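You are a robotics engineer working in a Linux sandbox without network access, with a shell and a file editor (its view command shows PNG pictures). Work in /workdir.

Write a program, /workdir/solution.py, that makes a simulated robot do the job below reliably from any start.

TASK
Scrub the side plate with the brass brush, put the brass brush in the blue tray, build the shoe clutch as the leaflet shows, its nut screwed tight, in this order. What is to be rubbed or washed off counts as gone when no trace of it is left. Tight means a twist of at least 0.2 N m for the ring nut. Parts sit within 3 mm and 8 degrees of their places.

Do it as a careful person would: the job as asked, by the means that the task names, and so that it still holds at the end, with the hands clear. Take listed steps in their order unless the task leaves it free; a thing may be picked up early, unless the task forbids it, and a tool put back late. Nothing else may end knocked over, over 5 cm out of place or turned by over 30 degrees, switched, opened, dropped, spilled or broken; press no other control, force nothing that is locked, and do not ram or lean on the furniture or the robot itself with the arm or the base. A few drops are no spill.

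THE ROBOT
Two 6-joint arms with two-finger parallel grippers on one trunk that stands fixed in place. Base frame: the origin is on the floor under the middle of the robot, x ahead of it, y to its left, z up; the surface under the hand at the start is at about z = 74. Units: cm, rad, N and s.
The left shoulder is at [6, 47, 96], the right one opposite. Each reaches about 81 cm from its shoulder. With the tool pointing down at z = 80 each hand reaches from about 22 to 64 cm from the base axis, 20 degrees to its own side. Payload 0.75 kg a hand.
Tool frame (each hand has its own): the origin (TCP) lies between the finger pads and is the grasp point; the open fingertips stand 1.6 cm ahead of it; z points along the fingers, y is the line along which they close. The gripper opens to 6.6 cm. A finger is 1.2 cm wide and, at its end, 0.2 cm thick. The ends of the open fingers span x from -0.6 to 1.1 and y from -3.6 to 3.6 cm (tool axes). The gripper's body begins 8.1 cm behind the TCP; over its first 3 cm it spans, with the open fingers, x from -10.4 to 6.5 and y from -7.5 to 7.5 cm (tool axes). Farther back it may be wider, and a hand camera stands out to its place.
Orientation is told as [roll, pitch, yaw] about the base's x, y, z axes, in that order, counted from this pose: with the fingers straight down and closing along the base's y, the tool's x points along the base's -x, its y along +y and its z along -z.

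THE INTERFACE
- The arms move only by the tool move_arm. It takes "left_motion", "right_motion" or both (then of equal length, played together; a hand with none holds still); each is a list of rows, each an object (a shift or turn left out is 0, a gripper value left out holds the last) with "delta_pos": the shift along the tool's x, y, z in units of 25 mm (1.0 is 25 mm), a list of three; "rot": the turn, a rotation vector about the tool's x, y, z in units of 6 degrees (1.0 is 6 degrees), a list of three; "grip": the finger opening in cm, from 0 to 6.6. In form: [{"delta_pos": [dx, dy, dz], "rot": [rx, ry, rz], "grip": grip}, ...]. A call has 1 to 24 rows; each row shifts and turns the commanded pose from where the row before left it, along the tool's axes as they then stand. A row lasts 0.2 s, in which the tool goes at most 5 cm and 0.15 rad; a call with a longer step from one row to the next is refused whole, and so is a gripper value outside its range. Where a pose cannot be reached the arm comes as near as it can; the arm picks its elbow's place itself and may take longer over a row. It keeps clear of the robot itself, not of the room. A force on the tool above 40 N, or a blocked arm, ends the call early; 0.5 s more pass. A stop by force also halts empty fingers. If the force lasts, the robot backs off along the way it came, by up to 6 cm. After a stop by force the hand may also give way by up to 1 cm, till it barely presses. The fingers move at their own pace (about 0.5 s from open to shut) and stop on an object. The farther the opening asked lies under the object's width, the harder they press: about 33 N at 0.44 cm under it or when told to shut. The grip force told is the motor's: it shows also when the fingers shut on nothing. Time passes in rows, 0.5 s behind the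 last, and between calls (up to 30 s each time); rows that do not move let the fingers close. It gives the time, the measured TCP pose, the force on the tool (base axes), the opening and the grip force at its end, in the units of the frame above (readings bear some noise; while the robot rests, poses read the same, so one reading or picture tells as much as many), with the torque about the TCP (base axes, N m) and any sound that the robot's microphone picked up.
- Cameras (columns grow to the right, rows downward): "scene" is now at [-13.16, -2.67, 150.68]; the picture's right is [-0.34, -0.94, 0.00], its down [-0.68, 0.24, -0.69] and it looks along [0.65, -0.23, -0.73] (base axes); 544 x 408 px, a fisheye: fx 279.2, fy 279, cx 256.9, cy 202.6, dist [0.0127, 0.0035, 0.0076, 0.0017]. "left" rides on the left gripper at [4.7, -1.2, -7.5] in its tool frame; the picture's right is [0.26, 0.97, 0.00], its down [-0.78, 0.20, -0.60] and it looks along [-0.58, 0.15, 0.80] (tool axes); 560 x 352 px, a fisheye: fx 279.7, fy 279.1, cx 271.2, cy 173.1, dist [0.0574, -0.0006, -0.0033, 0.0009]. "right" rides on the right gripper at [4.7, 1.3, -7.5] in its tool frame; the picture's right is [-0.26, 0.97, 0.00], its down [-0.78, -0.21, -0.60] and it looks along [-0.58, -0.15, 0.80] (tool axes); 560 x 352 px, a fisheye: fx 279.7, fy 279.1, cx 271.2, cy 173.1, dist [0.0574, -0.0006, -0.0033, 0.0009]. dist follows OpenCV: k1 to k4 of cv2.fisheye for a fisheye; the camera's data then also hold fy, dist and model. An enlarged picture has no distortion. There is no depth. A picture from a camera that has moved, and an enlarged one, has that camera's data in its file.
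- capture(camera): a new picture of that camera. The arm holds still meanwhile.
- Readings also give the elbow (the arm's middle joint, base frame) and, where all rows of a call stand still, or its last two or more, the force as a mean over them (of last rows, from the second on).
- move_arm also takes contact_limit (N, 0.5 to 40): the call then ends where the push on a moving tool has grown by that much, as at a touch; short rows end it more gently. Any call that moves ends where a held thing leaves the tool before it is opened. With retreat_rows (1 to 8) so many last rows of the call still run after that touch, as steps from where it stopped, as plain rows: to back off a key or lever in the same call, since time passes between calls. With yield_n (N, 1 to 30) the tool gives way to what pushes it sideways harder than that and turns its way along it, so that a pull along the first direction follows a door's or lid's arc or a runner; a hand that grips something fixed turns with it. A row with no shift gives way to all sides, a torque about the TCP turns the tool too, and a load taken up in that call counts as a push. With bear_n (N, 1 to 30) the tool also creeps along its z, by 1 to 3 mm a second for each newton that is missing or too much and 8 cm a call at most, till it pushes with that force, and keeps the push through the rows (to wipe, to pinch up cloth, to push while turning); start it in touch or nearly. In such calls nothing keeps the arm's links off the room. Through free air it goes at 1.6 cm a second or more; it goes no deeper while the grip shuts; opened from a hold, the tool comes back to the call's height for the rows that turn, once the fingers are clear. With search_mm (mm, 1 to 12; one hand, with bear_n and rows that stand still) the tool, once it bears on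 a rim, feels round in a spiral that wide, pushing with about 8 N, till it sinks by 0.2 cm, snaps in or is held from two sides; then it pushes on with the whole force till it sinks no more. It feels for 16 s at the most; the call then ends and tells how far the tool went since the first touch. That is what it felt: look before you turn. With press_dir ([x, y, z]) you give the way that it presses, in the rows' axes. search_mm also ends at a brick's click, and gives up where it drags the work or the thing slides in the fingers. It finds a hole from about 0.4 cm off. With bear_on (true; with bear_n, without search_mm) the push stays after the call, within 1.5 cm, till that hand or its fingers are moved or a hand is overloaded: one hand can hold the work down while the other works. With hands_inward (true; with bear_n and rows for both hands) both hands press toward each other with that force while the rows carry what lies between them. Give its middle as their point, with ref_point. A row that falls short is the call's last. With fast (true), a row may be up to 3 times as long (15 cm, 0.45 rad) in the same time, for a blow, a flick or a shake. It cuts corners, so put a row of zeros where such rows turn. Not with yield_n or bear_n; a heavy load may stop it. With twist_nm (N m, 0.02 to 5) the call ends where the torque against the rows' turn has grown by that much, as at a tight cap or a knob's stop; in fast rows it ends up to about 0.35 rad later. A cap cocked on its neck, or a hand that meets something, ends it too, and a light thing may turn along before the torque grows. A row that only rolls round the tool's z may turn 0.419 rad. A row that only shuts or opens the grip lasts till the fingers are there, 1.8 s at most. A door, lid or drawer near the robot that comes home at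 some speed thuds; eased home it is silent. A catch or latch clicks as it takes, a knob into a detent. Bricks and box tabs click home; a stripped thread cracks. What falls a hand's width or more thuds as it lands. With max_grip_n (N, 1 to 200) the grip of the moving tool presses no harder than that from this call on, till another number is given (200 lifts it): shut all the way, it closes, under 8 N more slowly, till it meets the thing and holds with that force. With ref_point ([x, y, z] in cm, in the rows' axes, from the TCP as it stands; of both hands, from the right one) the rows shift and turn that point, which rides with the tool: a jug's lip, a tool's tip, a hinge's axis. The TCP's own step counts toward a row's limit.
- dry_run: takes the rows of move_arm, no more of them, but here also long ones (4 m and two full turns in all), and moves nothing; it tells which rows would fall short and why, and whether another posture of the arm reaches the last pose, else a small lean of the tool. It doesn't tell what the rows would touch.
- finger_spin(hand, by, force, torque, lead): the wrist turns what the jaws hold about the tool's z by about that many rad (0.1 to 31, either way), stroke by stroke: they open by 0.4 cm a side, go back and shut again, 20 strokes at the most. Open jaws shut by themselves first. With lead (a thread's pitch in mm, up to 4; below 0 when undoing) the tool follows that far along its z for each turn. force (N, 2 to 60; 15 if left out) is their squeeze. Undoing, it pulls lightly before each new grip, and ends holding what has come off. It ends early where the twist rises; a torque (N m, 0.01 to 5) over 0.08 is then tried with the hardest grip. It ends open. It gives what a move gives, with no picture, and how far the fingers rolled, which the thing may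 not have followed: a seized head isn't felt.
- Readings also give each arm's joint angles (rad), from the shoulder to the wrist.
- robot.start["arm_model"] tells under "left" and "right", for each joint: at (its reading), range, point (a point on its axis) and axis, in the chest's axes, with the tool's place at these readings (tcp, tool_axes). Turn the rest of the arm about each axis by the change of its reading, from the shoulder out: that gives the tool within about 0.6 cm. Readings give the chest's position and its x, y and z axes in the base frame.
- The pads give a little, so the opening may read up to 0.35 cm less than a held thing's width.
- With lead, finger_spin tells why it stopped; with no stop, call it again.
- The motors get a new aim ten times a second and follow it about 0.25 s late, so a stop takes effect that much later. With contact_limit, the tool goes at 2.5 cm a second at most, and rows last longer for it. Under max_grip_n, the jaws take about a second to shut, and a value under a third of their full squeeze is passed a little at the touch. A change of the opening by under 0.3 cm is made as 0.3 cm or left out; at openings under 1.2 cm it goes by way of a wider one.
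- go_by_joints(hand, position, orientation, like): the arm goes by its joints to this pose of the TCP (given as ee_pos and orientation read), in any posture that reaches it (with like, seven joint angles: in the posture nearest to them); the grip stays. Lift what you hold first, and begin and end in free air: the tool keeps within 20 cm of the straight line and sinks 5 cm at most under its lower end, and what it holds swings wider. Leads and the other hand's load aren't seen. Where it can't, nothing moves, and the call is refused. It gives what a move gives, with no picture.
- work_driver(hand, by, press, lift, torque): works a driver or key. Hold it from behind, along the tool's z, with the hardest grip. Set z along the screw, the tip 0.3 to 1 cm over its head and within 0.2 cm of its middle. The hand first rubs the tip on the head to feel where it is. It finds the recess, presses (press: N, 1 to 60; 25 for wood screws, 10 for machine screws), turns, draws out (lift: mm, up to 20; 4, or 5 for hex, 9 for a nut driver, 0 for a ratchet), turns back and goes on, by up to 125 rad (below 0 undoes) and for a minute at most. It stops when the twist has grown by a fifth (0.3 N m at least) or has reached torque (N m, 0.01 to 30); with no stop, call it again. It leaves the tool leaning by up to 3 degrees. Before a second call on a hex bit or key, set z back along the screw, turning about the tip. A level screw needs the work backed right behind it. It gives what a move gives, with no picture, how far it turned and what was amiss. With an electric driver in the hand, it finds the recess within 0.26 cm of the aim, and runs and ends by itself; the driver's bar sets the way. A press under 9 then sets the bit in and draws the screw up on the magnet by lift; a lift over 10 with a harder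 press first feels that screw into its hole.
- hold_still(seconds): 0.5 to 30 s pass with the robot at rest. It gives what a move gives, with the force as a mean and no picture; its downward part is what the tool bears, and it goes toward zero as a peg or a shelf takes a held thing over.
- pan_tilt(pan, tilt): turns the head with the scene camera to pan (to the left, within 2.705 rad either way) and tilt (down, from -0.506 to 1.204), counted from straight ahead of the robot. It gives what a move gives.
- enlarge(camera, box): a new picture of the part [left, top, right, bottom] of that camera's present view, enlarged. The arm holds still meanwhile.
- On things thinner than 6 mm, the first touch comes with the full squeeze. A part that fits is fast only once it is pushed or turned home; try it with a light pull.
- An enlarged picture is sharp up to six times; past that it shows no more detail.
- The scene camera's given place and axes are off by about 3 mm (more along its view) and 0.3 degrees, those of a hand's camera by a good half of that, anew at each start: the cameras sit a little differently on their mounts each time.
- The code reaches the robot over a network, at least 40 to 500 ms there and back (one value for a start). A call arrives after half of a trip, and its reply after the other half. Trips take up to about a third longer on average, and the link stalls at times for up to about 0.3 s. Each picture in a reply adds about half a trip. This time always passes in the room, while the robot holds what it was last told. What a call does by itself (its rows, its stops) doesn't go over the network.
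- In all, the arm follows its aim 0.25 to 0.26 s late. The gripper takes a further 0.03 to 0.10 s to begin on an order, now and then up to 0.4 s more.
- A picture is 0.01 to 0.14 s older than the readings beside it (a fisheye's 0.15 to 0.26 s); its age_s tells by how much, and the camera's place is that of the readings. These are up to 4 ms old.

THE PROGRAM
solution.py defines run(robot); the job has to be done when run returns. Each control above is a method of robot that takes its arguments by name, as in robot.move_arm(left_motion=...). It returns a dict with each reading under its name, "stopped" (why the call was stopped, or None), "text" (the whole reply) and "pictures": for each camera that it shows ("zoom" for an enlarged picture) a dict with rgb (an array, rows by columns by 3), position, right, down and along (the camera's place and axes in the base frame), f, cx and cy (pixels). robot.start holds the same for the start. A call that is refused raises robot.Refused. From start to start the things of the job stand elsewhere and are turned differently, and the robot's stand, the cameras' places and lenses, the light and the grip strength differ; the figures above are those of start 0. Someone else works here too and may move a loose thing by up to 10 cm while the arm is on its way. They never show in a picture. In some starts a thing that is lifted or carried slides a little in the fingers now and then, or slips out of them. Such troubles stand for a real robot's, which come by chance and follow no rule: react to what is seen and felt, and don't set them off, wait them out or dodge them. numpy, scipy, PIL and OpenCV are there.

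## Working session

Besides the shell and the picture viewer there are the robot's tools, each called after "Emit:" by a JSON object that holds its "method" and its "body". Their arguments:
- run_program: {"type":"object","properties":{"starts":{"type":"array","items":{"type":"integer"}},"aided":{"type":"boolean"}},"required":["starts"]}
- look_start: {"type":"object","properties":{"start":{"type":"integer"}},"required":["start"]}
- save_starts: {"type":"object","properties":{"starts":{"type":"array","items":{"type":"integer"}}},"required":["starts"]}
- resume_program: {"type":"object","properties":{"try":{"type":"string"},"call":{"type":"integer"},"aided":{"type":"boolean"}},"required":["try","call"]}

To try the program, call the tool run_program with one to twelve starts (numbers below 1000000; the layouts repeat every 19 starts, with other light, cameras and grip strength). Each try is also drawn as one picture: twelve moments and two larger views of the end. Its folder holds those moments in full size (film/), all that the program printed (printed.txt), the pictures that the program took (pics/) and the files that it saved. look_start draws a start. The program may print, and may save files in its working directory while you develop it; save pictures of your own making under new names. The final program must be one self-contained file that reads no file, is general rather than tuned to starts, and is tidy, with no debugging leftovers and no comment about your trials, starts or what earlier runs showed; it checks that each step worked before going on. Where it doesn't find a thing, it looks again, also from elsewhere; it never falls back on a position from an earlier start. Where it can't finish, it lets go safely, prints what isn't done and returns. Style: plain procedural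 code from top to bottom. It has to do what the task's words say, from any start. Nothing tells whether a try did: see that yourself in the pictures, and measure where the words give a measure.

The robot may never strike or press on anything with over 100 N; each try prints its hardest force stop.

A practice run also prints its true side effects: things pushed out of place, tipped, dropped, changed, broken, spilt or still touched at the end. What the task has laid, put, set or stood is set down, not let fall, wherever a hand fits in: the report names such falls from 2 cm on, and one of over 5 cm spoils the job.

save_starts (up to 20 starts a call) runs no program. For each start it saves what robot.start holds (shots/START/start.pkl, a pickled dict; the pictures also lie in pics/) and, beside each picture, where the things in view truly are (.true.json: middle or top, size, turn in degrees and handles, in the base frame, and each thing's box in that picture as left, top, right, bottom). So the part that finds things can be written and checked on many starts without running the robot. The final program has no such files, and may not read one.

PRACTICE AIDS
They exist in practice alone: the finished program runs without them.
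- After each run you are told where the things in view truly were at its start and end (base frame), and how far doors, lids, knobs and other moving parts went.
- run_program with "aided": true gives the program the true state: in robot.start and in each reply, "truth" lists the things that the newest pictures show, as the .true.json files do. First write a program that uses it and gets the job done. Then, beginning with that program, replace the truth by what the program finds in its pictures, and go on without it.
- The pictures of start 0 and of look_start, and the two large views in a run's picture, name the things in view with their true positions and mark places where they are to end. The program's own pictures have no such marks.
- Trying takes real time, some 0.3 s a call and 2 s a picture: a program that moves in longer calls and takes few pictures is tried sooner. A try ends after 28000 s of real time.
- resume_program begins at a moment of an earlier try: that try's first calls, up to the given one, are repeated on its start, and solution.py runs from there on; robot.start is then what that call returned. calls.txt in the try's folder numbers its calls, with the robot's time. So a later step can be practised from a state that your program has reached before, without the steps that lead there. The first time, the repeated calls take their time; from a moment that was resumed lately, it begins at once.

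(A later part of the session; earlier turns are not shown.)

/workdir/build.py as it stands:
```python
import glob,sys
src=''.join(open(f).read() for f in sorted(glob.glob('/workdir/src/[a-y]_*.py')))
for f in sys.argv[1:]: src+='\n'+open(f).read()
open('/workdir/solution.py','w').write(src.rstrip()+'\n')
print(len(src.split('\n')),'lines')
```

```bash
cd /workdir; cut -c1-190 runs/008_start0/log.txt | sed -n 1,175p
```

```text
[1 2]   ! move_arm None left joints allow a turn about the tool's z of: [2.967, -2.967]
[1 2]   move l 7 to [28. 44. 98.] by [-7.07 21.28 -5.97] err [ 0.09 -0.09  0.28] dq 7 -18* 4 -13 -12* 10 F [ 8. -1.  3.] w6.60 
[2 5]   ! move_arm None right joints allow a turn about the tool's z of: [2.967, -2.967]
[2 5]   move r 11 to [ 28. -44.  98.] by [ -6.16 -35.34  -3.98] err [0.02 0.15 0.2 ] dq -9* -19* 8 18 -15* -13* F [8. 1. 3.] w6.60 
[5 7] survey
[14 7]    -> survey {'board': ([47.6, 3.0, 75.2], 0), 'holder': ([53.1, 3.0, 79.2], 0), 'tray': ([53.1, 25.4, 76.1], 0), 'plate': ([37.7, 17.8, 76.7], 0), 'brush': ([30.2, -2.0, 76.2], 5), '
[14 7] plan_move shoe 1 3.0
[14 7]    -> plan_move right merit 1.35 p40>p40 to [53.13  2.99 79.1 ] yaw -120 goal True cpu0.4
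[14 7] park left
[14 7] take right shoe 1
[15 17]   ! move_arm None right joints allow a turn about the tool's z of: [4.887, -1.047]
[15 17]   move r 13 to [ 42.59 -21.53  81.09] by [ 14.57  22.32 -17.11] err [-0.12  0.49 -0.65] dq 10* 28* -25* -14 16 9 F [-8. -3.  5.] w4.11 
[16 17]     fit shoe q0.82 d [-0.13  0.35 -0.1 ] r [ 0.6 -1.7  7. ] 3
[16 17]     hand r off [0.  0.  0.1] twist [0. 0. 0.] band [ 9. 37. 27. 13. 18. 14.]
[17 19]   ! move_arm None right joints allow a turn about the tool's z of: [5.061, -0.873]
[17 19]   move r 2 to [ 42.46 -19.69  79.31] by [-0.01  1.35 -1.23] err [-0.24  0.21  0.17] dq 3 -2 2 8 9* 1 F [-8. -3.  3.] w4.11 
[18 19]     fit shoe q0.82 d [0.13 0.02 0.1 ] r [ 0.3 -0.  -0.1] 1
[18 19]     hand r off [0.   0.   0.01] twist [0. 0. 0.] band [ 9. 37. 27. 13. 14. 14.]
[19 20]   ! move_arm None right joints allow a turn about the tool's z of: [5.061, -0.873]
[19 20]   move r 2 to [ 42.37 -18.28  77.63] by [ 0.15  1.2  -1.76] err [ 0.13 -0.11 -0.06] dq -0 -2 4 2 -12* -12 F [-6. -4.  5.] w4.11 
[20 21]   ! move_arm None right joints allow a turn about the tool's z of: [5.061, -0.873]
[21 23]   ! move_arm None right joints allow a turn about the tool's z of: [5.061, -1.047]
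[21 23]   move r 2 to [ 42.52 -18.35  79.57] by [0. 0. 2.] err [-0.59 -0.24 -0.06] dq -0 -7* 16* -8* 6* 11* F [  9.   5. -10.] w2.55 
[22 23]     fit shoe q0.76 d [-0.11  0.04  0.03] r [-1.5 -0.3  1.1] 1
[22 23]    -> take w 2.55 of 2.6 in hand d [-0.1   0.03  0.04] r [-1.5 -0.3  1.1] cpu0.3
[22 23] approach_holder right
[23 28]   ! move_arm None right joints allow a turn about the tool's z of: [1.745, -4.189]
[23 28]   move r 19 to [48.07 -0.68 87.63] by [ 6.14 17.91  8.12] err [0.34 0.35 0.05] dq -2 10* -17* -1 -8* -4 F [ -8. -13.  -0.] w2.55 
[24 28]     fit shoe q0.69 d [ 0.01 -0.01  0.01] r [ 0.1 -0.2  0.1] 1
[24 28]     fit holder q0.59 d [ 0.64 -0.68 -0.13] r [-5.3 -1.1  3.7] 3
[24 28]     hand r off [-0.67  0.25 -0.02] twist [ 5.3  1.1 -3.7] band [ 9. 34. 22. 10. 11. 11.]
[25 31]   ! move_arm None right joints allow a turn about the tool's z of: [1.92, -4.014]
[25 31]   move r 8 to [53.16 -0.7  84.46] by [ 5.42 -0.61 -3.19] err [ 0.24 -0.71 -0.37] dq -7* -1 13* -10 3 16 F [1. 0. 3.] w2.55 
[26 31]     fit shoe q0.70 d [ 0.01  0.01 -0.01] r [-0.2 -0.   0.1] 1
[26 31]     fit holder q0.64 d [-0.2  -0.01 -0.09] r [-0.2  0.5  0.1] 1
[26 31]     hand r off [-0.52  0.24  0.06] twist [ 5.5  0.6 -3.8] band [ 9. 34. 22. 10. 11. 11.]
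[26 31] slip_over right 5.6 0.7
[27 32]   ! move_arm None right joints allow a turn about the tool's z of: [1.92, -4.014]
[27 32]   move r 1 to [53.17 -0.7  83.46] by [-0.38  0.71 -0.72] err [-0.41  0.58  0.17] dq 8* -2 -2* 9* -5 -14* F [-12. -15.   2.] w2.55 
[28 32]     fit shoe q0.70 d [ 0. -0. -0.] r [0. 0. 0.] 1
[28 32]     fit holder q0.61 d [-0.04  0.13 -0.1 ] r [ 0.1 -0.1  0.2] 1
[28 32]     hand r off [-0.49  0.13  0.17] twist [ 5.3  0.6 -4. ] band [ 7. 34. 21.  9. 11. 10.]
[28 32]     misfit z5.90 [-0.39  0.44  0.28] [-0.4   0.5   0.27] r [0.1 0.  0.8]
[29 33]   ! move_arm None right joints allow a turn about the tool's z of: [1.92, -4.014]
[29 33]   move r 1 to [53.17 -0.69 83.45] by [ 0.38 -0.46 -0.28] err [ 0.13 -0.22 -0.27] dq -4* 2 7* -4* -7 12* F [3. 4. 2.] w2.55 
[30 33]     fit shoe q0.71 d [ 0.01  0.01 -0.02] r [-0.1  0.  -0. ] 1
[30 33]     fit holder q0.63 d [ 0.07 -0.09  0.05] r [ 0.2 -0.1 -0.3] 1
[30 33]     hand r off [-0.53  0.23  0.13] twist [ 5.1  0.7 -3.7] band [ 6. 34. 18.  8. 11.  9.]
[30 33]     misfit z5.90 [ 0.06 -0.11 -0.3 ] [ 0.06 -0.11 -0.31] r [ 0.1  0.2 -0.1]
[31 34]   ! move_arm None right joints allow a turn about the tool's z of: [1.92, -4.014]
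[31 34]   move r 1 to [53.19 -0.7  83.45] by [-0.07  0.11  0.31] err [ 0.05 -0.06  0.1 ] dq 1* 3* -11* 1 15* -14* F [ 2.  1. -9.] w2.55 
[32 34]     fit shoe q0.71 d [-0. -0. -0.] r [0.1 0.  0.1] 1
[32 34]     fit holder q0.63 d [-0.04 -0.01  0.07] r [-0.3  0.1  0.4] 1
[32 34]     hand r off [-0.53  0.21  0.04] twist [ 5.5  0.7 -4.1] band [ 6. 34. 16.  8. 10.  8.]
[32 34]     misfit z5.90 [ 0.06 -0.1   0.01] [ 0.06 -0.12  0.01] r [-0.5 -0.  -0.3]
[33 36]   ! move_arm None right joints allow a turn about the tool's z of: [1.92, -4.014]
[33 36]   move r 1 to [53.19 -0.69 83.44] by [-0.05  0.09 -0.02] err [-0.03  0.02 -0.12] dq -1* 3 -4* 10* 1* 1 F [15. 20. -8.] w2.55 
[34 36]     fit shoe q0.72 d [ 0. -0.  0.] r [-0.  -0.   0.1] 1
[34 36]     fit holder q0.63 d [ 0.02 -0.04 -0.03] r [ 0.1  0.1 -0. ] 1
[34 36]     hand r off [-0.56  0.26  0.08] twist [ 5.4  0.5 -4. ] band [ 5. 34. 18.  7. 11.  8.]
[34 36]     misfit z5.90 [-0.06  0.1  -0.08] [-0.06  0.07 -0.09] r [ 0.4  0.3 -0.3]
[35 37]   ! move_arm None right joints allow a turn about the tool's z of: [1.92, -4.014]
[35 37]   move r 1 to [53.19 -0.69 83.45] by [ 0.06 -0.07  0.09] err [-0.05 -0.02 -0.12] dq 1 1 1 -3* 1 -1 F [10. 14. -7.] w2.55 
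[36 37]     fit shoe q0.72 d [0. 0. 0.] r [-0.1 -0.   0.1] 1
[36 37]     fit holder q0.63 d [0.02 0.01 0.01] r [-0.2 -0.2 -0. ] 1
[36 37]     hand r off [-0.56  0.24  0.06] twist [ 5.5  0.7 -4. ] band [ 5. 34. 18.  7. 11.  8.]
[36 37]     misfit z5.90 [-0.06 -0.05 -0.14] [-0.06 -0.04 -0.15] r [-0.   0.2  0.2]
[37 38]   ! move_arm None right joints allow a turn about the tool's z of: [1.92, -4.014]
[37 38]   move r 1 to [53.19 -0.69 83.45] by [0.05 0.04 0.14] err [0.17 0.02 0.32] dq -1* -1* -6* -5 3* 2* F [-11. -14.   1.] w2.55 
[38 38]     fit shoe q0.71 d [-0.  0.  0.] r [ 0.1  0.  -0.2] 1
[38 38]     fit holder q0.64 d [0.03 0.02 0.08] r [-0.1  0.  -0. ] 1
[38 38]     hand r off [-0.59  0.22 -0.03] twist [ 5.6  0.7 -4. ] band [ 5. 34. 16.  7. 10.  8.]
[38 38]     misfit z5.90 [0.16 0.   0.22] [ 0.16 -0.    0.24] r [-0.  -0.4 -0.1]
[38 38] sink right
[39 40]   ! move_arm None right joints allow a turn about the tool's z of: [1.92, -4.014]
[39 40]   move r 4 to [53.18 -0.7  82.45] by [-0.14 -0.   -1.23] err [0.01 0.07 0.44] dq 1 -9 5* -3 -3* -2 F [-5. -5.  7.] w2.55 
[40 40]     fit shoe q0.72 d [ 0. -0. -0.] r [-0.1  0.   0.1] 1
[40 40]     fit holder q0.63 d [-0.03  0.01 -0.08] r [ 0.2  0.  -0.1] 1
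[40 40]     hand r off [-0.56  0.22  0.07] twist [ 5.4  0.7 -3.9] band [ 5. 34. 16.  7. 10.  8.]
[40 40]     misfit z4.90 [0.06 0.06 0.53] [0.06 0.08 0.55] r [ 0.  -0.3  0.3]
[41 42]   ! move_arm None right joints allow a turn about the tool's z of: [1.92, -4.014]
[41 42]   move r 3 to [53.19 -0.69 82.15] by [-0.05 -0.07 -0.84] err [0.06 0.05 0.17] dq -0 -2 -1* -1 -2 -0 F [-12. -18.   3.] w2.55 
[42 42]     fit shoe q0.73 d [ 0.  0. -0.] r [-0.7  0.9  0.1] 1
[42 42]     fit holder q0.61 d [ 0.01 -0.03  0.04] r [-0.1  0.2  0.1] 1
[42 42]     hand r off [-0.58  0.24  0.02] twist [ 5.5  0.5 -4. ] band [ 5. 34. 16.  7. 10.  8.]
[42 42]     misfit z4.90 [ 0.03  0.08 -0.15] [ 0.03  0.1  -0.19] r [0.7 0.6 0.3]
[42 42] sink right
[43 44]   ! move_arm None right joints allow a turn about the tool's z of: [1.92, -4.014]
[43 44]   move r 3 to [53.16 -0.68 81.44] by [-0.06 -0.06 -0.82] err [-0.01 -0.    0.01] dq -1 -5 11* -6 -12 9 F [-5. -7.  4.] w2.55 
[44 44]     fit shoe q0.73 d [ 0.01 -0.01  0.  ] r [0.1 0.1 0.2] 1
[44 44]     fit holder q0.59 d [ 0.    0.01 -0.01] r [-0.  -0.2 -0.1] 1
[44 44]     hand r off [-0.57  0.23  0.02] twist [ 5.5  0.7 -3.9] band [ 5. 34. 16.  7. 10.  8.]
[44 44]     misfit z3.90 [-0.   -0.    0.02] [-0.   -0.    0.01] r [0.4 0.1 0. ]
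[44 44] let_go right 0.7
[45 45]   ! move_arm None right joints allow a turn about the tool's z of: [1.92, -4.014]
[46 46]   ! move_arm None right joints allow a turn about the tool's z of: [1.92, -4.014]
[46 46]   move r 3 to [50.93 -1.21 84.53] by [-2.22 -0.42  3.17] err [-0.01  0.05  0.24] dq 1 -6* 5 -5 -5* 8 F [12. 16. -6.] w3.26 
[46 46] check_seat right shoe 1
[47 46]     fit holder q0.64 d [-0.02 -0.06  0.01] r [-0. -0. -0.] 1
[47 46]     fit shoe q0.78 d [-0.    0.01 -0.  ] r [-0.2 -0.  -0. ] 1
[47 46]     misfit z3.30 [-0.    0.01 -0.  ] [-0.    0.01 -0.  ] r [-0.2 -0.  -0. ]
[47 46] OK fit_shoe
[47 46] park left
[47 46] park right
[48 50]   ! move_arm None right joints allow a turn about the tool's z of: [2.967, -2.967]
[48 50]   move r 15 to [ 28. -44.  98.] by [-22.92 -42.84  13.23] err [-0.4  -0.16  0.08] dq -13* -35 23 11* -17 -13* F [9. 2. 1.] w3.26 
[48 50] survey
[56 50]    -> survey {'board': ([47.6, 3.0, 75.2], 0), 'holder': ([53.1, 3.0, 79.2], 0), 'tray': ([53.1, 25.4, 76.1], 0), 'plate': ([37.7, 17.8, 76.7], 0), 'brush': ([30.2, -2.0, 76.2], 4), 
[56 50] OK clear_view
[56 50] plan_move shoe 2 3.0
[56 50]    -> plan_move right merit 1.17 p41>p40 to [53.14  3.   79.1 ] yaw 120 goal True cpu0.2
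[56 50] park left
[56 50] take right shoe 2
[57 57]   ! move_arm None right joints allow a turn about the tool's z of: [1.92, -4.014]
[57 57]   move r 14 to [55.59 -9.2  80.99] by [ 27.99  34.96 -17.09] err [-0.51  0.68 -1.02] dq 16* 25* -15* -8* 7* 17* F [-9. -8.  6.] w4.15 
[58 57]     fit shoe q0.81 d [ 0.07  0.2  -0.09] r [-0.7  0.5  0.5] 3
[58 57]     hand r off [-0.57  0.23  0.11] twist [ 5.5  0.7 -3.9] band [ 5. 34. 16.  7. 10.  8.]
[59 58]   ! move_arm None right joints allow a turn about the tool's z of: [2.094, -3.84]
[59 58]   move r 2 to [57.18 -8.75 79.28] by [ 2.09 -0.23 -0.77] err [ 0.22 -0.2  -0.02] dq -4* 3 -7 4* 6* -4* F [-11. -11.   4.] w4.15 
[60 58]     fit shoe q0.82 d [ 0.01 -0.04 -0.  ] r [0.1 0.3 0.1] 1
[60 58]     hand r off [-0.57  0.23  0.11] twist [ 5.5  0.7 -3.9] band [ 5. 34. 16.  7. 10.  7.]
[61 60]   ! move_arm None right joints allow a turn about the tool's z of: [2.094, -3.84]
[61 60]   move r 2 to [58.6  -8.58 77.62] by [ 1.21  0.37 -1.65] err [-0.1   0.1   0.04] dq 2 -3 6 -8 -5* 5 F [-11. -10.   6.] w4.15 
[62 61]   ! move_arm None right joints allow a turn about the tool's z of: [2.094, -3.84]
[63 62]   ! move_arm None right joints allow a turn about the tool's z of: [2.094, -3.84]
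[63 62]   move r 2 to [58.54 -8.5  79.65] by [0. 0. 2.] err [-0.17 -0.09 -0.57] dq -1 7* 1* 12 -1* -8 F [ 11.  10. -10.] w2.52 
[64 62]     fit shoe q0.83 d [-0.09 -0.01 -0.01] r [ 2.3  1.6 -3.9] 1
[64 62]    -> take w 2.52 of 2.6 in hand d [-0.07 -0.02 -0.  ] r [ 2.3  1.6 -3.9] cpu0.3
[64 62] approach_holder right
[65 67]   ! move_arm None right joints allow a turn about the tool's z of: [4.363, -1.571]
[65 67]   move r 18 to [48.98 -3.82 87.9 ] by [-9.39  4.77  8.82] err [ 0.   -0.27 -0.13] dq 0 -6* 11 -14 -6* 4 F [1. 1. 3.] w2.52 
[66 67]     fit shoe q0.78 d [ 0.04 -0.01 -0.03] r [0.2 0.2 0. ] 1
[66 67]     fit holder q0.61 d [-0.5   0.91  0.53] r [ 4.1 -2.   1.7] 3
[66 67]     hand r off [0.01 0.03 0.26] twist [ 1.3  2.6 -5.7] band [ 5. 37. 16.  7. 10.  7.]
[67 70]   ! move_arm None right joints allow a turn about the tool's z of: [4.363, -1.571]
[67 70]   move r 8 to [49.58  2.26 84.4 ] by [ 0.03  6.55 -3.52] err [-0.22  0.24 -0.06] dq 5* 10 -19 -5 14 6 F [2. 1. 3.] w2.52 
[68 70]     fit shoe q0.77 d [-0.   -0.01 -0.01] r [ 0.5 -0.1 -0.1] 1
[68 70]     fit holder q0.63 d [ 0.06  0.04 -0.07] r [ 0.1 -0.6 -0.3] 1
[68 70]     hand r off [-0.   -0.02  0.38] twist [ 1.2  3.2 -5.5] band [ 5. 37. 16.  7. 10.  7.]
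[68 70] slip_over right 5.6 0.7
[69 71]   ! move_arm None right joints allow a turn about the tool's z of: [4.363, -1.571]
[69 71]   move r 1 to [49.59  2.26 83.4 ] by [ 0.23 -0.19 -1.05] err [ 0.22 -0.24  0.  ] dq -5* 1 -4 -4 5 2 F [2. 1. 3.] w2.52 
[70 71]     fit shoe q0.77 d [0.01 0.01 0.02] r [-0.3  0.1  0.1] 1
[70 71]     fit holder q0.64 d [ 0.09 -0.11 -0.04] r [-0.1 -0.  -0.1] 1
[70 71]     hand r off [-0.09  0.08  0.42] twist [ 1.4  3.2 -5.4] band [ 5. 37. 16.  7. 10.  7.]
[70 71]     misfit z5.90 [ 0.12 -0.14  0.01] [ 0.12 -0.15  0.04] r [-0.2  0.3  0. ]
[71 72]   ! move_arm None right joints allow a turn about the tool's z of: [4.363, -1.571]
[71 72]   move r 1 to [49.58  2.25 83.41] by [-0.14  0.14 -0.04] err [-0.    0.   -0.06] dq -0* -1* 5 4 -5 1 F [22. 18. -8.] w2.52 
[72 72]     fit shoe q0.76 d [ 0.    0.   -0.01] r [ 0.1 -0.1 -0.2] 1
[72 72]     fit holder q0.65 d [-0.19  0.15  0.06] r [ 0.  -0.1  0.2] 1
[72 72]     hand r off [ 0.1  -0.06  0.36] twist [ 1.3  3.2 -5.6] band [ 5. 37. 16.  7. 10.  7.]
[72 72]     misfit z5.90 [ 0.21 -0.16 -0.11] [ 0.18 -0.15 -0.12] r [ 0.1  0.  -0.4]
[73 74]   ! move_arm None right joints allow a turn about the tool's z of: [4.363, -1.571]
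[73 74]   move r 1 to [49.59  2.27 83.41] by [-0.18  0.15  0.12] err [-0.1   0.06  0.18] dq 2 -2 -2* -3* 5* 5* F [ 2.  1. -8.] w2.52 
[74 74]     fit shoe q0.76 d [-0.02 -0.01  0.  ] r [ 0.2 -0.2  0.1] 1
[74 74]     fit holder q0.64 d [-0.02  0.06  0.04] r [ 0.  -0.   0.2] 1
[74 74]     hand r off [ 0.12 -0.11  0.32] twist [ 1.3  3.3 -5.8] band [ 5. 37. 15.  7.  9.  7.]
[74 74]     misfit z5.90 [-0.07  0.02  0.15] [-0.08  0.03  0.14] r [ 0.1  0.1 -0.3]
[75 75]   ! move_arm None right joints allow a turn about the tool's z of: [4.363, -1.571]
[75 75]   move r 1 to [49.59  2.26 83.41] by [ 0.08 -0.02 -0.14] err [-0.02  0.01 -0.13] dq 1* -2* 10 4 -10 -11* F [-16. -12.   1.] w2.52 
[76 75]     fit shoe q0.77 d [ 0.01  0.   -0.01] r [-0.   0.2  0. ] 1
[76 75]     fit holder q0.63 d [ 0.08 -0.08 -0.06] r [-0.   0.1 -0.2] 1
[76 75]     hand r off [ 0.03 -0.04  0.38] twist [ 1.3  3.2 -5.6] band [ 5. 38. 15.  7.  9.  7.]
[76 75]     misfit z5.90 [-0.11  0.08 -0.06] [-0.09  0.07 -0.07] r [-0.  -0.4  0.3]
[77 76]   ! move_arm None right joints allow a turn about the tool's z of: [4.363, -1.571]
[77 76]   move r 1 to [49.59  2.27 83.4 ] by [ 0.11 -0.07  0.07] err [0.   0.01 0.01] dq 0 2 -5 -3 3 4* F [-18. -14.   2.] w2.52 
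[78 76]     fit shoe q0.77 d [-0.  0.  0.] r [-0.1 -0.   0.1] 1
[78 76]     fit holder q0.65 d [-0.   -0.01  0.04] r [-0.  0.  0.] 1
[78 76]     hand r off [ 0.03 -0.03  0.33] twist [ 1.4  3.2 -5.6] band [ 5. 38. 15.  7.  9.  7.]
[78 76]     misfit z5.90 [-0.01  0.02 -0.04] [-0.01  0.02 -0.03] r [-0.   0.2  0. ]
[78 76] sink right
[79 78]   ! move_arm None right joints allow a turn about the tool's z of: [4.363, -1.571]
[79 78]   move r 3 to [49.59  2.27 82.41] by [-0.   -0.02 -0.97] err [ 0.12 -0.03  0.41] dq -3 -2 -9* 3* 11* 4* F [-13. -12.   9.] w2.52 
[80 78]     fit shoe q0.76 d [-0.02  0.01 -0.03] r [-0.  -0.9 -0.3] 1
[80 78]     fit holder q0.63 d [ 0.03  0.   -0.06] r [ 0.1 -0.  -0.2] 1
```

```bash
cd /workdir && ls && wc -l src/*.py exp1.py log_tail.py build.py fake.py && cat src/a_base.py src/b_shapes.py
```

```text
build.py
dev.py
exp1.py
explore1.py
explore2.py
explore3.py
explore4.py
fake.py
g
g_brush.py
g_finger.py
g_holder.py
g_rest.py
geo.py
lib0.py
log_tail.py
mont.py
pics
runs
shots
solution.py
src
start0
t.py
t_plan.py
t_survey.py
v
which.py
   96 src/a_base.py
  152 src/b_shapes.py
  169 src/c_vision.py
  205 src/d_arm.py
  229 src/e_survey.py
  235 src/f_plan.py
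  130 src/g_hands.py
   13 src/h_scrub.py
  137 src/i_build.py
   18 src/y_main.py
   85 exp1.py
   58 log_tail.py
    5 build.py
   52 fake.py
 1584 total
"""Scrub the side plate, put the brush in its tray and build the shoe clutch.

Parts are found by fitting the edges of their shapes to enlarged pictures. The hand cameras also
tell where the soft arms truly are, so every grasp and every fit is steered by sight.
Lengths are in cm; poses are 4 x 4 matrices in the base frame unless their name says otherwise.
"""
import itertools

import cv2
import numpy as np
from scipy.spatial.transform import Rotation

TABLE_Z = 74.0
BOARD_Z = TABLE_Z + 1.2
HANDS = ("left", "right")
UP = np.array([0.0, 0.0, 1.0])
TOOL_DOWN = np.diag([-1.0, 1.0, -1.0])
rad = np.radians
norm = np.linalg.norm


class Failed(Exception):
    """A step did not work; the message tells what was seen or felt."""


# ---------------------------------------------------------------- geometry

def turn(vector):
    return cv2.Rodrigues(np.asarray(vector, float))[0]


def turn_vector(matrix):
    return Rotation.from_matrix(matrix[:3, :3]).as_rotvec()


def rot_x(angle):
    return turn([angle, 0, 0])


def rot_y(angle):
    return turn([0, angle, 0])


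def rot_z(angle):
    return turn([0, 0, angle])


def frame(position=(0, 0, 0), axes=np.eye(3)):
    pose = np.eye(4)
    pose[:3, :3], pose[:3, 3] = axes, position
    return pose


def inverse(pose):
    return frame(-pose[:3, :3].T @ pose[:3, 3], pose[:3, :3].T)


def apply(pose, points):
    return np.asarray(points, float) @ pose[:3, :3].T + pose[:3, 3]


def shifted(pose, shift):
    return frame(pose[:3, 3] + shift, pose[:3, :3])


def turned_about(pose, point, vector):
    rotation = turn(vector)
    return frame(point + rotation @ (pose[:3, 3] - point), rotation @ pose[:3, :3])


def yaw_of(pose):
    return np.arctan2(pose[1, 0], pose[0, 0])


def lean_of(pose):
    return np.arccos(np.clip(pose[2, 2], -1, 1))


def wrap(angle, period=2 * np.pi):
    return (angle + period / 2) % period - period / 2


def unit(vector):
    return vector / max(norm(vector), 1e-9)


def polar(radius, degrees, z=0.0):
    return np.array([radius * np.cos(rad(degrees)), radius * np.sin(rad(degrees)), z])


def turn_between(a, b):
    """The shortest rotation vector that takes the unit vector a to b."""
    axis = np.cross(a, b)
    return unit(axis) * np.arctan2(norm(axis), a @ b)


# ---------------------------------------------------------------- the shapes of the things
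# An edge is a table of points with their tangents. A solid is an upright ring sector
# (x, y, inner radius, outer radius, first angle, last angle, bottom, top) or a box (low, high).

def arc(centre, radius, first=0, last=360, step=0.2):
    count = max(10, int(radius * rad(last - first) / step))
    a = rad(first + (last - first) * (np.arange(count) + 0.5) / count)
    ring = np.c_[np.cos(a), np.sin(a), 0 * a]
    return np.c_[np.asarray(centre) + radius * ring, np.cross(UP, ring)]


def line(start, end, step=0.2):
    start, end = np.asarray(start, float), np.asarray(end, float)
    count = max(2, int(norm(end - start) / step))
    along = (np.arange(count)[:, None] + 0.5) / count
    return np.c_[start + along * (end - start), np.tile(unit(end - start), (count, 1))]


def rectangle(x0, x1, y0, y1, z, step=0.4):
    corners = [(x0, y0, z), (x1, y0, z), (x1, y1, z), (x0, y1, z)]
    return np.vstack([line(corners[i - 1], corners[i], step) for i in range(4)])


def rod(centre, radius, bottom, top):
    return (centre[0], centre[1], 0.0, radius, -180, 180, bottom, top)


def shape(name, edges, middle, radius, rings=(), boxes=(), rods=(), period=None):
    """rods are solids whose outlines count as edges; period is the turn that looks the same."""
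    rings, skin = list(rings) + list(rods), [np.zeros((0, 6))]
    for x, y, inner, outer, first, last, bottom, top in rings:
        skin += [arc((x, y, z), r, first, last, 0.8) for r in (inner, outer) if r for z in (bottom, top)]
    skin = [np.vstack(skin)[:, :3]] + [list(itertools.product(*zip(*box))) for box in boxes]
    return dict(name=name, edges=np.vstack(edges), middle=np.array(middle, float), radius=radius, rings=rings,
                boxes=list(boxes), rods=list(rods), period=period, skin=np.vstack(skin))


PIN_CIRCLE, PIN_TOP, DISC_TOP, SHAFT_TOP = 3.5, 5.6, 3.3, 9.8
SHOE_HEIGHT, NUT_HEIGHT, DRUM_HEIGHT = 1.5, 1.2, 4.8
O = np.zeros(3)


def holder_shape():
    edges = [rectangle(-6.94, 6.94, -6.94, 6.94, 1.34, 0.7), arc(DISC_TOP * UP, 4.89, step=0.3),
             arc(3.0 * UP, 4.89, step=0.6), arc(3.4 * UP, 1.29), arc(8.04 * UP, 0.84),
             arc(SHAFT_TOP * UP, 0.5)]
    rods = [rod(O, 0.843, 3.4, 8.0), rod(O, 0.585, 8.2, 9.7)]
    for place in (0, 120, 240):
        for angle, radius, top, tip, bevel in ((0, 0.393, PIN_TOP, 0.267, 0.2), (72, 0.288, 4.6, 0.192, 0.15)):
            foot = polar(PIN_CIRCLE, place + angle)
            edges += [arc(foot + top * UP, tip), arc(foot + DISC_TOP * UP, radius)]
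            rods.append(rod(foot, radius, DISC_TOP, top - bevel))
    return shape("holder", edges, (0, 0, 4), 8.0, [rod(O, 4.89, 3.0, DISC_TOP), rod(O, 1.8, 1.4, 3.0)],
                 [((-6.94, -6.94, 0), (6.94, 6.94, 1.34))], rods)


def shoe_shape():
    top, inner, outer = SHOE_HEIGHT, 2.443, 4.602
    edges = [arc(1.4 * UP, 4.895, 8, 88), arc(0.1 * UP, 4.895, 8, 88, 0.4), arc(O, outer, -15, 8, 0.4)]
    for z in (0, top):
        edges += [arc(z * UP, inner, -15, 90, 0.15), arc(polar(PIN_CIRCLE, 0, z), 0.424, step=0.13),
                  arc(polar(PIN_CIRCLE, 72, z), 0.345, step=0.13)]
        edges += [line(polar(inner, a, z), polar(outer, a, z), 0.15) for a in (-15.08, 90)]
    edges += [arc(top * UP, outer, -15, 90)]
    edges += [line(polar(r, a), polar(r, a, top), 0.15) for r in (inner, outer) for a in (-15.08, 90)]
    return shape("shoe", edges, polar(3.3, 38, top / 2), 3.8,
                 [(0, 0, inner, outer, -15.08, 90, 0, top), (0, 0, 4.5, 4.895, 8, 88, 0.1, 1.4)])


def plate_shape():
    edges = [arc(0.2 * UP, 4.8, step=0.25), arc(O, 4.8, step=0.5), arc(0.2 * UP, 1.87, step=0.15), arc(O, 1.87, step=0.3)]
    edges += [arc(polar(PIN_CIRCLE, a, 0.2), 0.43, step=0.1) for a in (0, 120, 240)]
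    return shape("plate", edges, (0, 0, 0.1), 5.0, [(0, 0, 1.87, 4.8, -180, 180, 0, 0.2)], period=rad(120))


def drum_shape():
    edges = [arc(2.69 * UP, 5.4, step=0.3), arc(O, 5.4, step=0.3), arc(DRUM_HEIGHT * UP, 0.864, step=0.1)]
    return shape("drum", edges, (0, 0, 2.8), 6.0, rods=[rod(O, 5.4, 0, 2.69), rod(O, 2.0, 2.69, DRUM_HEIGHT)], period=0)


def nut_shape():
    edges = [arc(z * UP, r, step=0.1) for z in (0, NUT_HEIGHT) for r in (1.405, 0.631)]
    return shape("nut", edges, (0, 0, NUT_HEIGHT / 2), 1.9, rods=[rod(O, 1.405, 0, NUT_HEIGHT)], period=0)


def brush_shape():
    outline = [(-8.5, 0.31), (-7, 0.68), (-4, 0.8), (-0.5, 0.6), (1.5, 0.49), (4.2, 0.62), (8.5, 0.66)]
    edges, boxes = [], [((-7.35, -0.73, 2.0), (-0.6, 0.73, 3.13)), ((4.6, -0.5, 0), (8.1, 0.5, 1.33))]
    for (x0, w0), (x1, w1) in zip(outline, outline[1:]):
        boxes.append(((x0, -min(w0, w1), 1.33), (x1, min(w0, w1), 2.03)))
        for side, z in itertools.product((-1, 1), (1.33,) if -8 < x0 < -1 else (1.33, 2.03)):
            edges.append(line((x0, side * w0, z), (x1, side * w1, z), 0.3))
    for x, width, bottom, top in ((-8.5, 0.31, 1.33, 2.03), (8.5, 0.66, 1.33, 2.03), (-7.42, 0.72, 2.2, 2.95), (-0.56, 0.72, 2.2, 2.95)):
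        edges += [line((x, side * width, bottom), (x, side * width, top), 0.12) for side in (-1, 1)]
        edges += [line((x, -width, z), (x, width, z), 0.12) for z in ((bottom, top) if top < 2.5 else (3.13,))]
    edges += [line((-7.1, y, 3.13), (-0.9, y, 3.13), 0.3) for y in (-0.73, 0.73)]
    return shape("brush", edges, (0, 0, 1.9), 9.0, boxes=boxes)


def tray_shape():
    edges = [rectangle(-10.2, 10.2, -3.35, 3.35, z) for z in (0.1, 1.75)] + [rectangle(-9.95, 9.95, -3.1, 3.1, 0.45)]
    boxes = [((-10.2, -3.35, 0), (10.2, 3.35, 0.4))]
    boxes += [((x, -3.35, 0), (x + 0.25, 3.35, 1.75)) for x in (-10.2, 9.95)]
    boxes += [((-10.2, y, 0), (10.2, y + 0.25, 1.75)) for y in (-3.35, 3.1)]
    return shape("tray", edges, (0, 0, 0.9), 11.0, boxes=boxes, period=np.pi)


def board_shape():
    """The board with its brush rest and the plate's posts, on the table."""
    posts = [rod(PLATE_STAND + polar(PIN_CIRCLE, a), 0.7, 0, PLATE_STAND[2]) for a in (-90, 30, 150)]
    boxes = [((-16, -26, -1.2), (16, 26, 0)), ((-22.5, -70, -9), (60, 70, -1.2)), ((-12.2, 2.5, 0), (-8.8, 4.5, 1.33))]
    return shape("board", [rectangle(-16, 16, -26, 26, 0, 1.0)], O, 99.0, posts, boxes)


def surroundings_shape():
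    """Where the leaflet stands behind the board and the basket to its left."""
    return shape("surroundings", [line(O, UP)], O, 99.0, boxes=[((19.5, -70, -2), (60, 70, 27)), ((0, 27.5, -2), (60, 70, 13))])


def finger_shape(opening):
    """The outlines of the finger ends as the hand camera sees them, in the tool's frame."""
    edges = []
    for side in (-1, 1):
        ends = [(-0.205, 0.02, 1.66), (0.757, 0.02, 1.66), (-1.5, 0.37, -2), (0.757, 0.29, 1.66), (1.51, 1.82, -2)]
        a, b, c, d, e = (np.array(ends) + [0, opening / 2, 0]) * [1, side, 1]
        edges += [line(a, b, 0.06)[1:-1], line(a, c, 0.15)[1:], line(d, e, 0.15)[1:]]
    return shape("fingers", edges, UP, 5.0)


PLATE_STAND = np.array([-9.8, 14.6, 1.4])
HOLDER, SHOE, PLATE, DRUM, NUT = holder_shape(), shoe_shape(), plate_shape(), drum_shape(), nut_shape()
BRUSH, TRAY, BOARD, SURROUNDINGS = brush_shape(), tray_shape(), board_shape(), surroundings_shape()


def clearance(thing, points):
    """The distance of points (in the thing's own frame) from its surface; below zero inside."""
    x, y, z = points[..., 0], points[..., 1], points[..., 2]
    nearest = np.full(x.shape, np.inf)
    for cx, cy, inner, outer, first, last, bottom, top in thing["rings"]:
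        r = np.hypot(x - cx, y - cy)
        gap = np.maximum(r - outer, np.maximum(bottom - z, z - top))
        if inner:
            gap = np.maximum(gap, inner - r)
        if last - first < 360:
            beyond = np.abs(wrap(np.arctan2(y - cy, x - cx) - rad(first + last) / 2)) - rad(last - first) / 2
            gap = np.maximum(gap, r * np.sin(np.minimum(beyond, np.pi / 2)))
        nearest = np.minimum(nearest, gap)
    for low, high in thing["boxes"]:
        nearest = np.minimum(nearest, np.maximum(low - points, points - high).max(-1))
    return nearest
```

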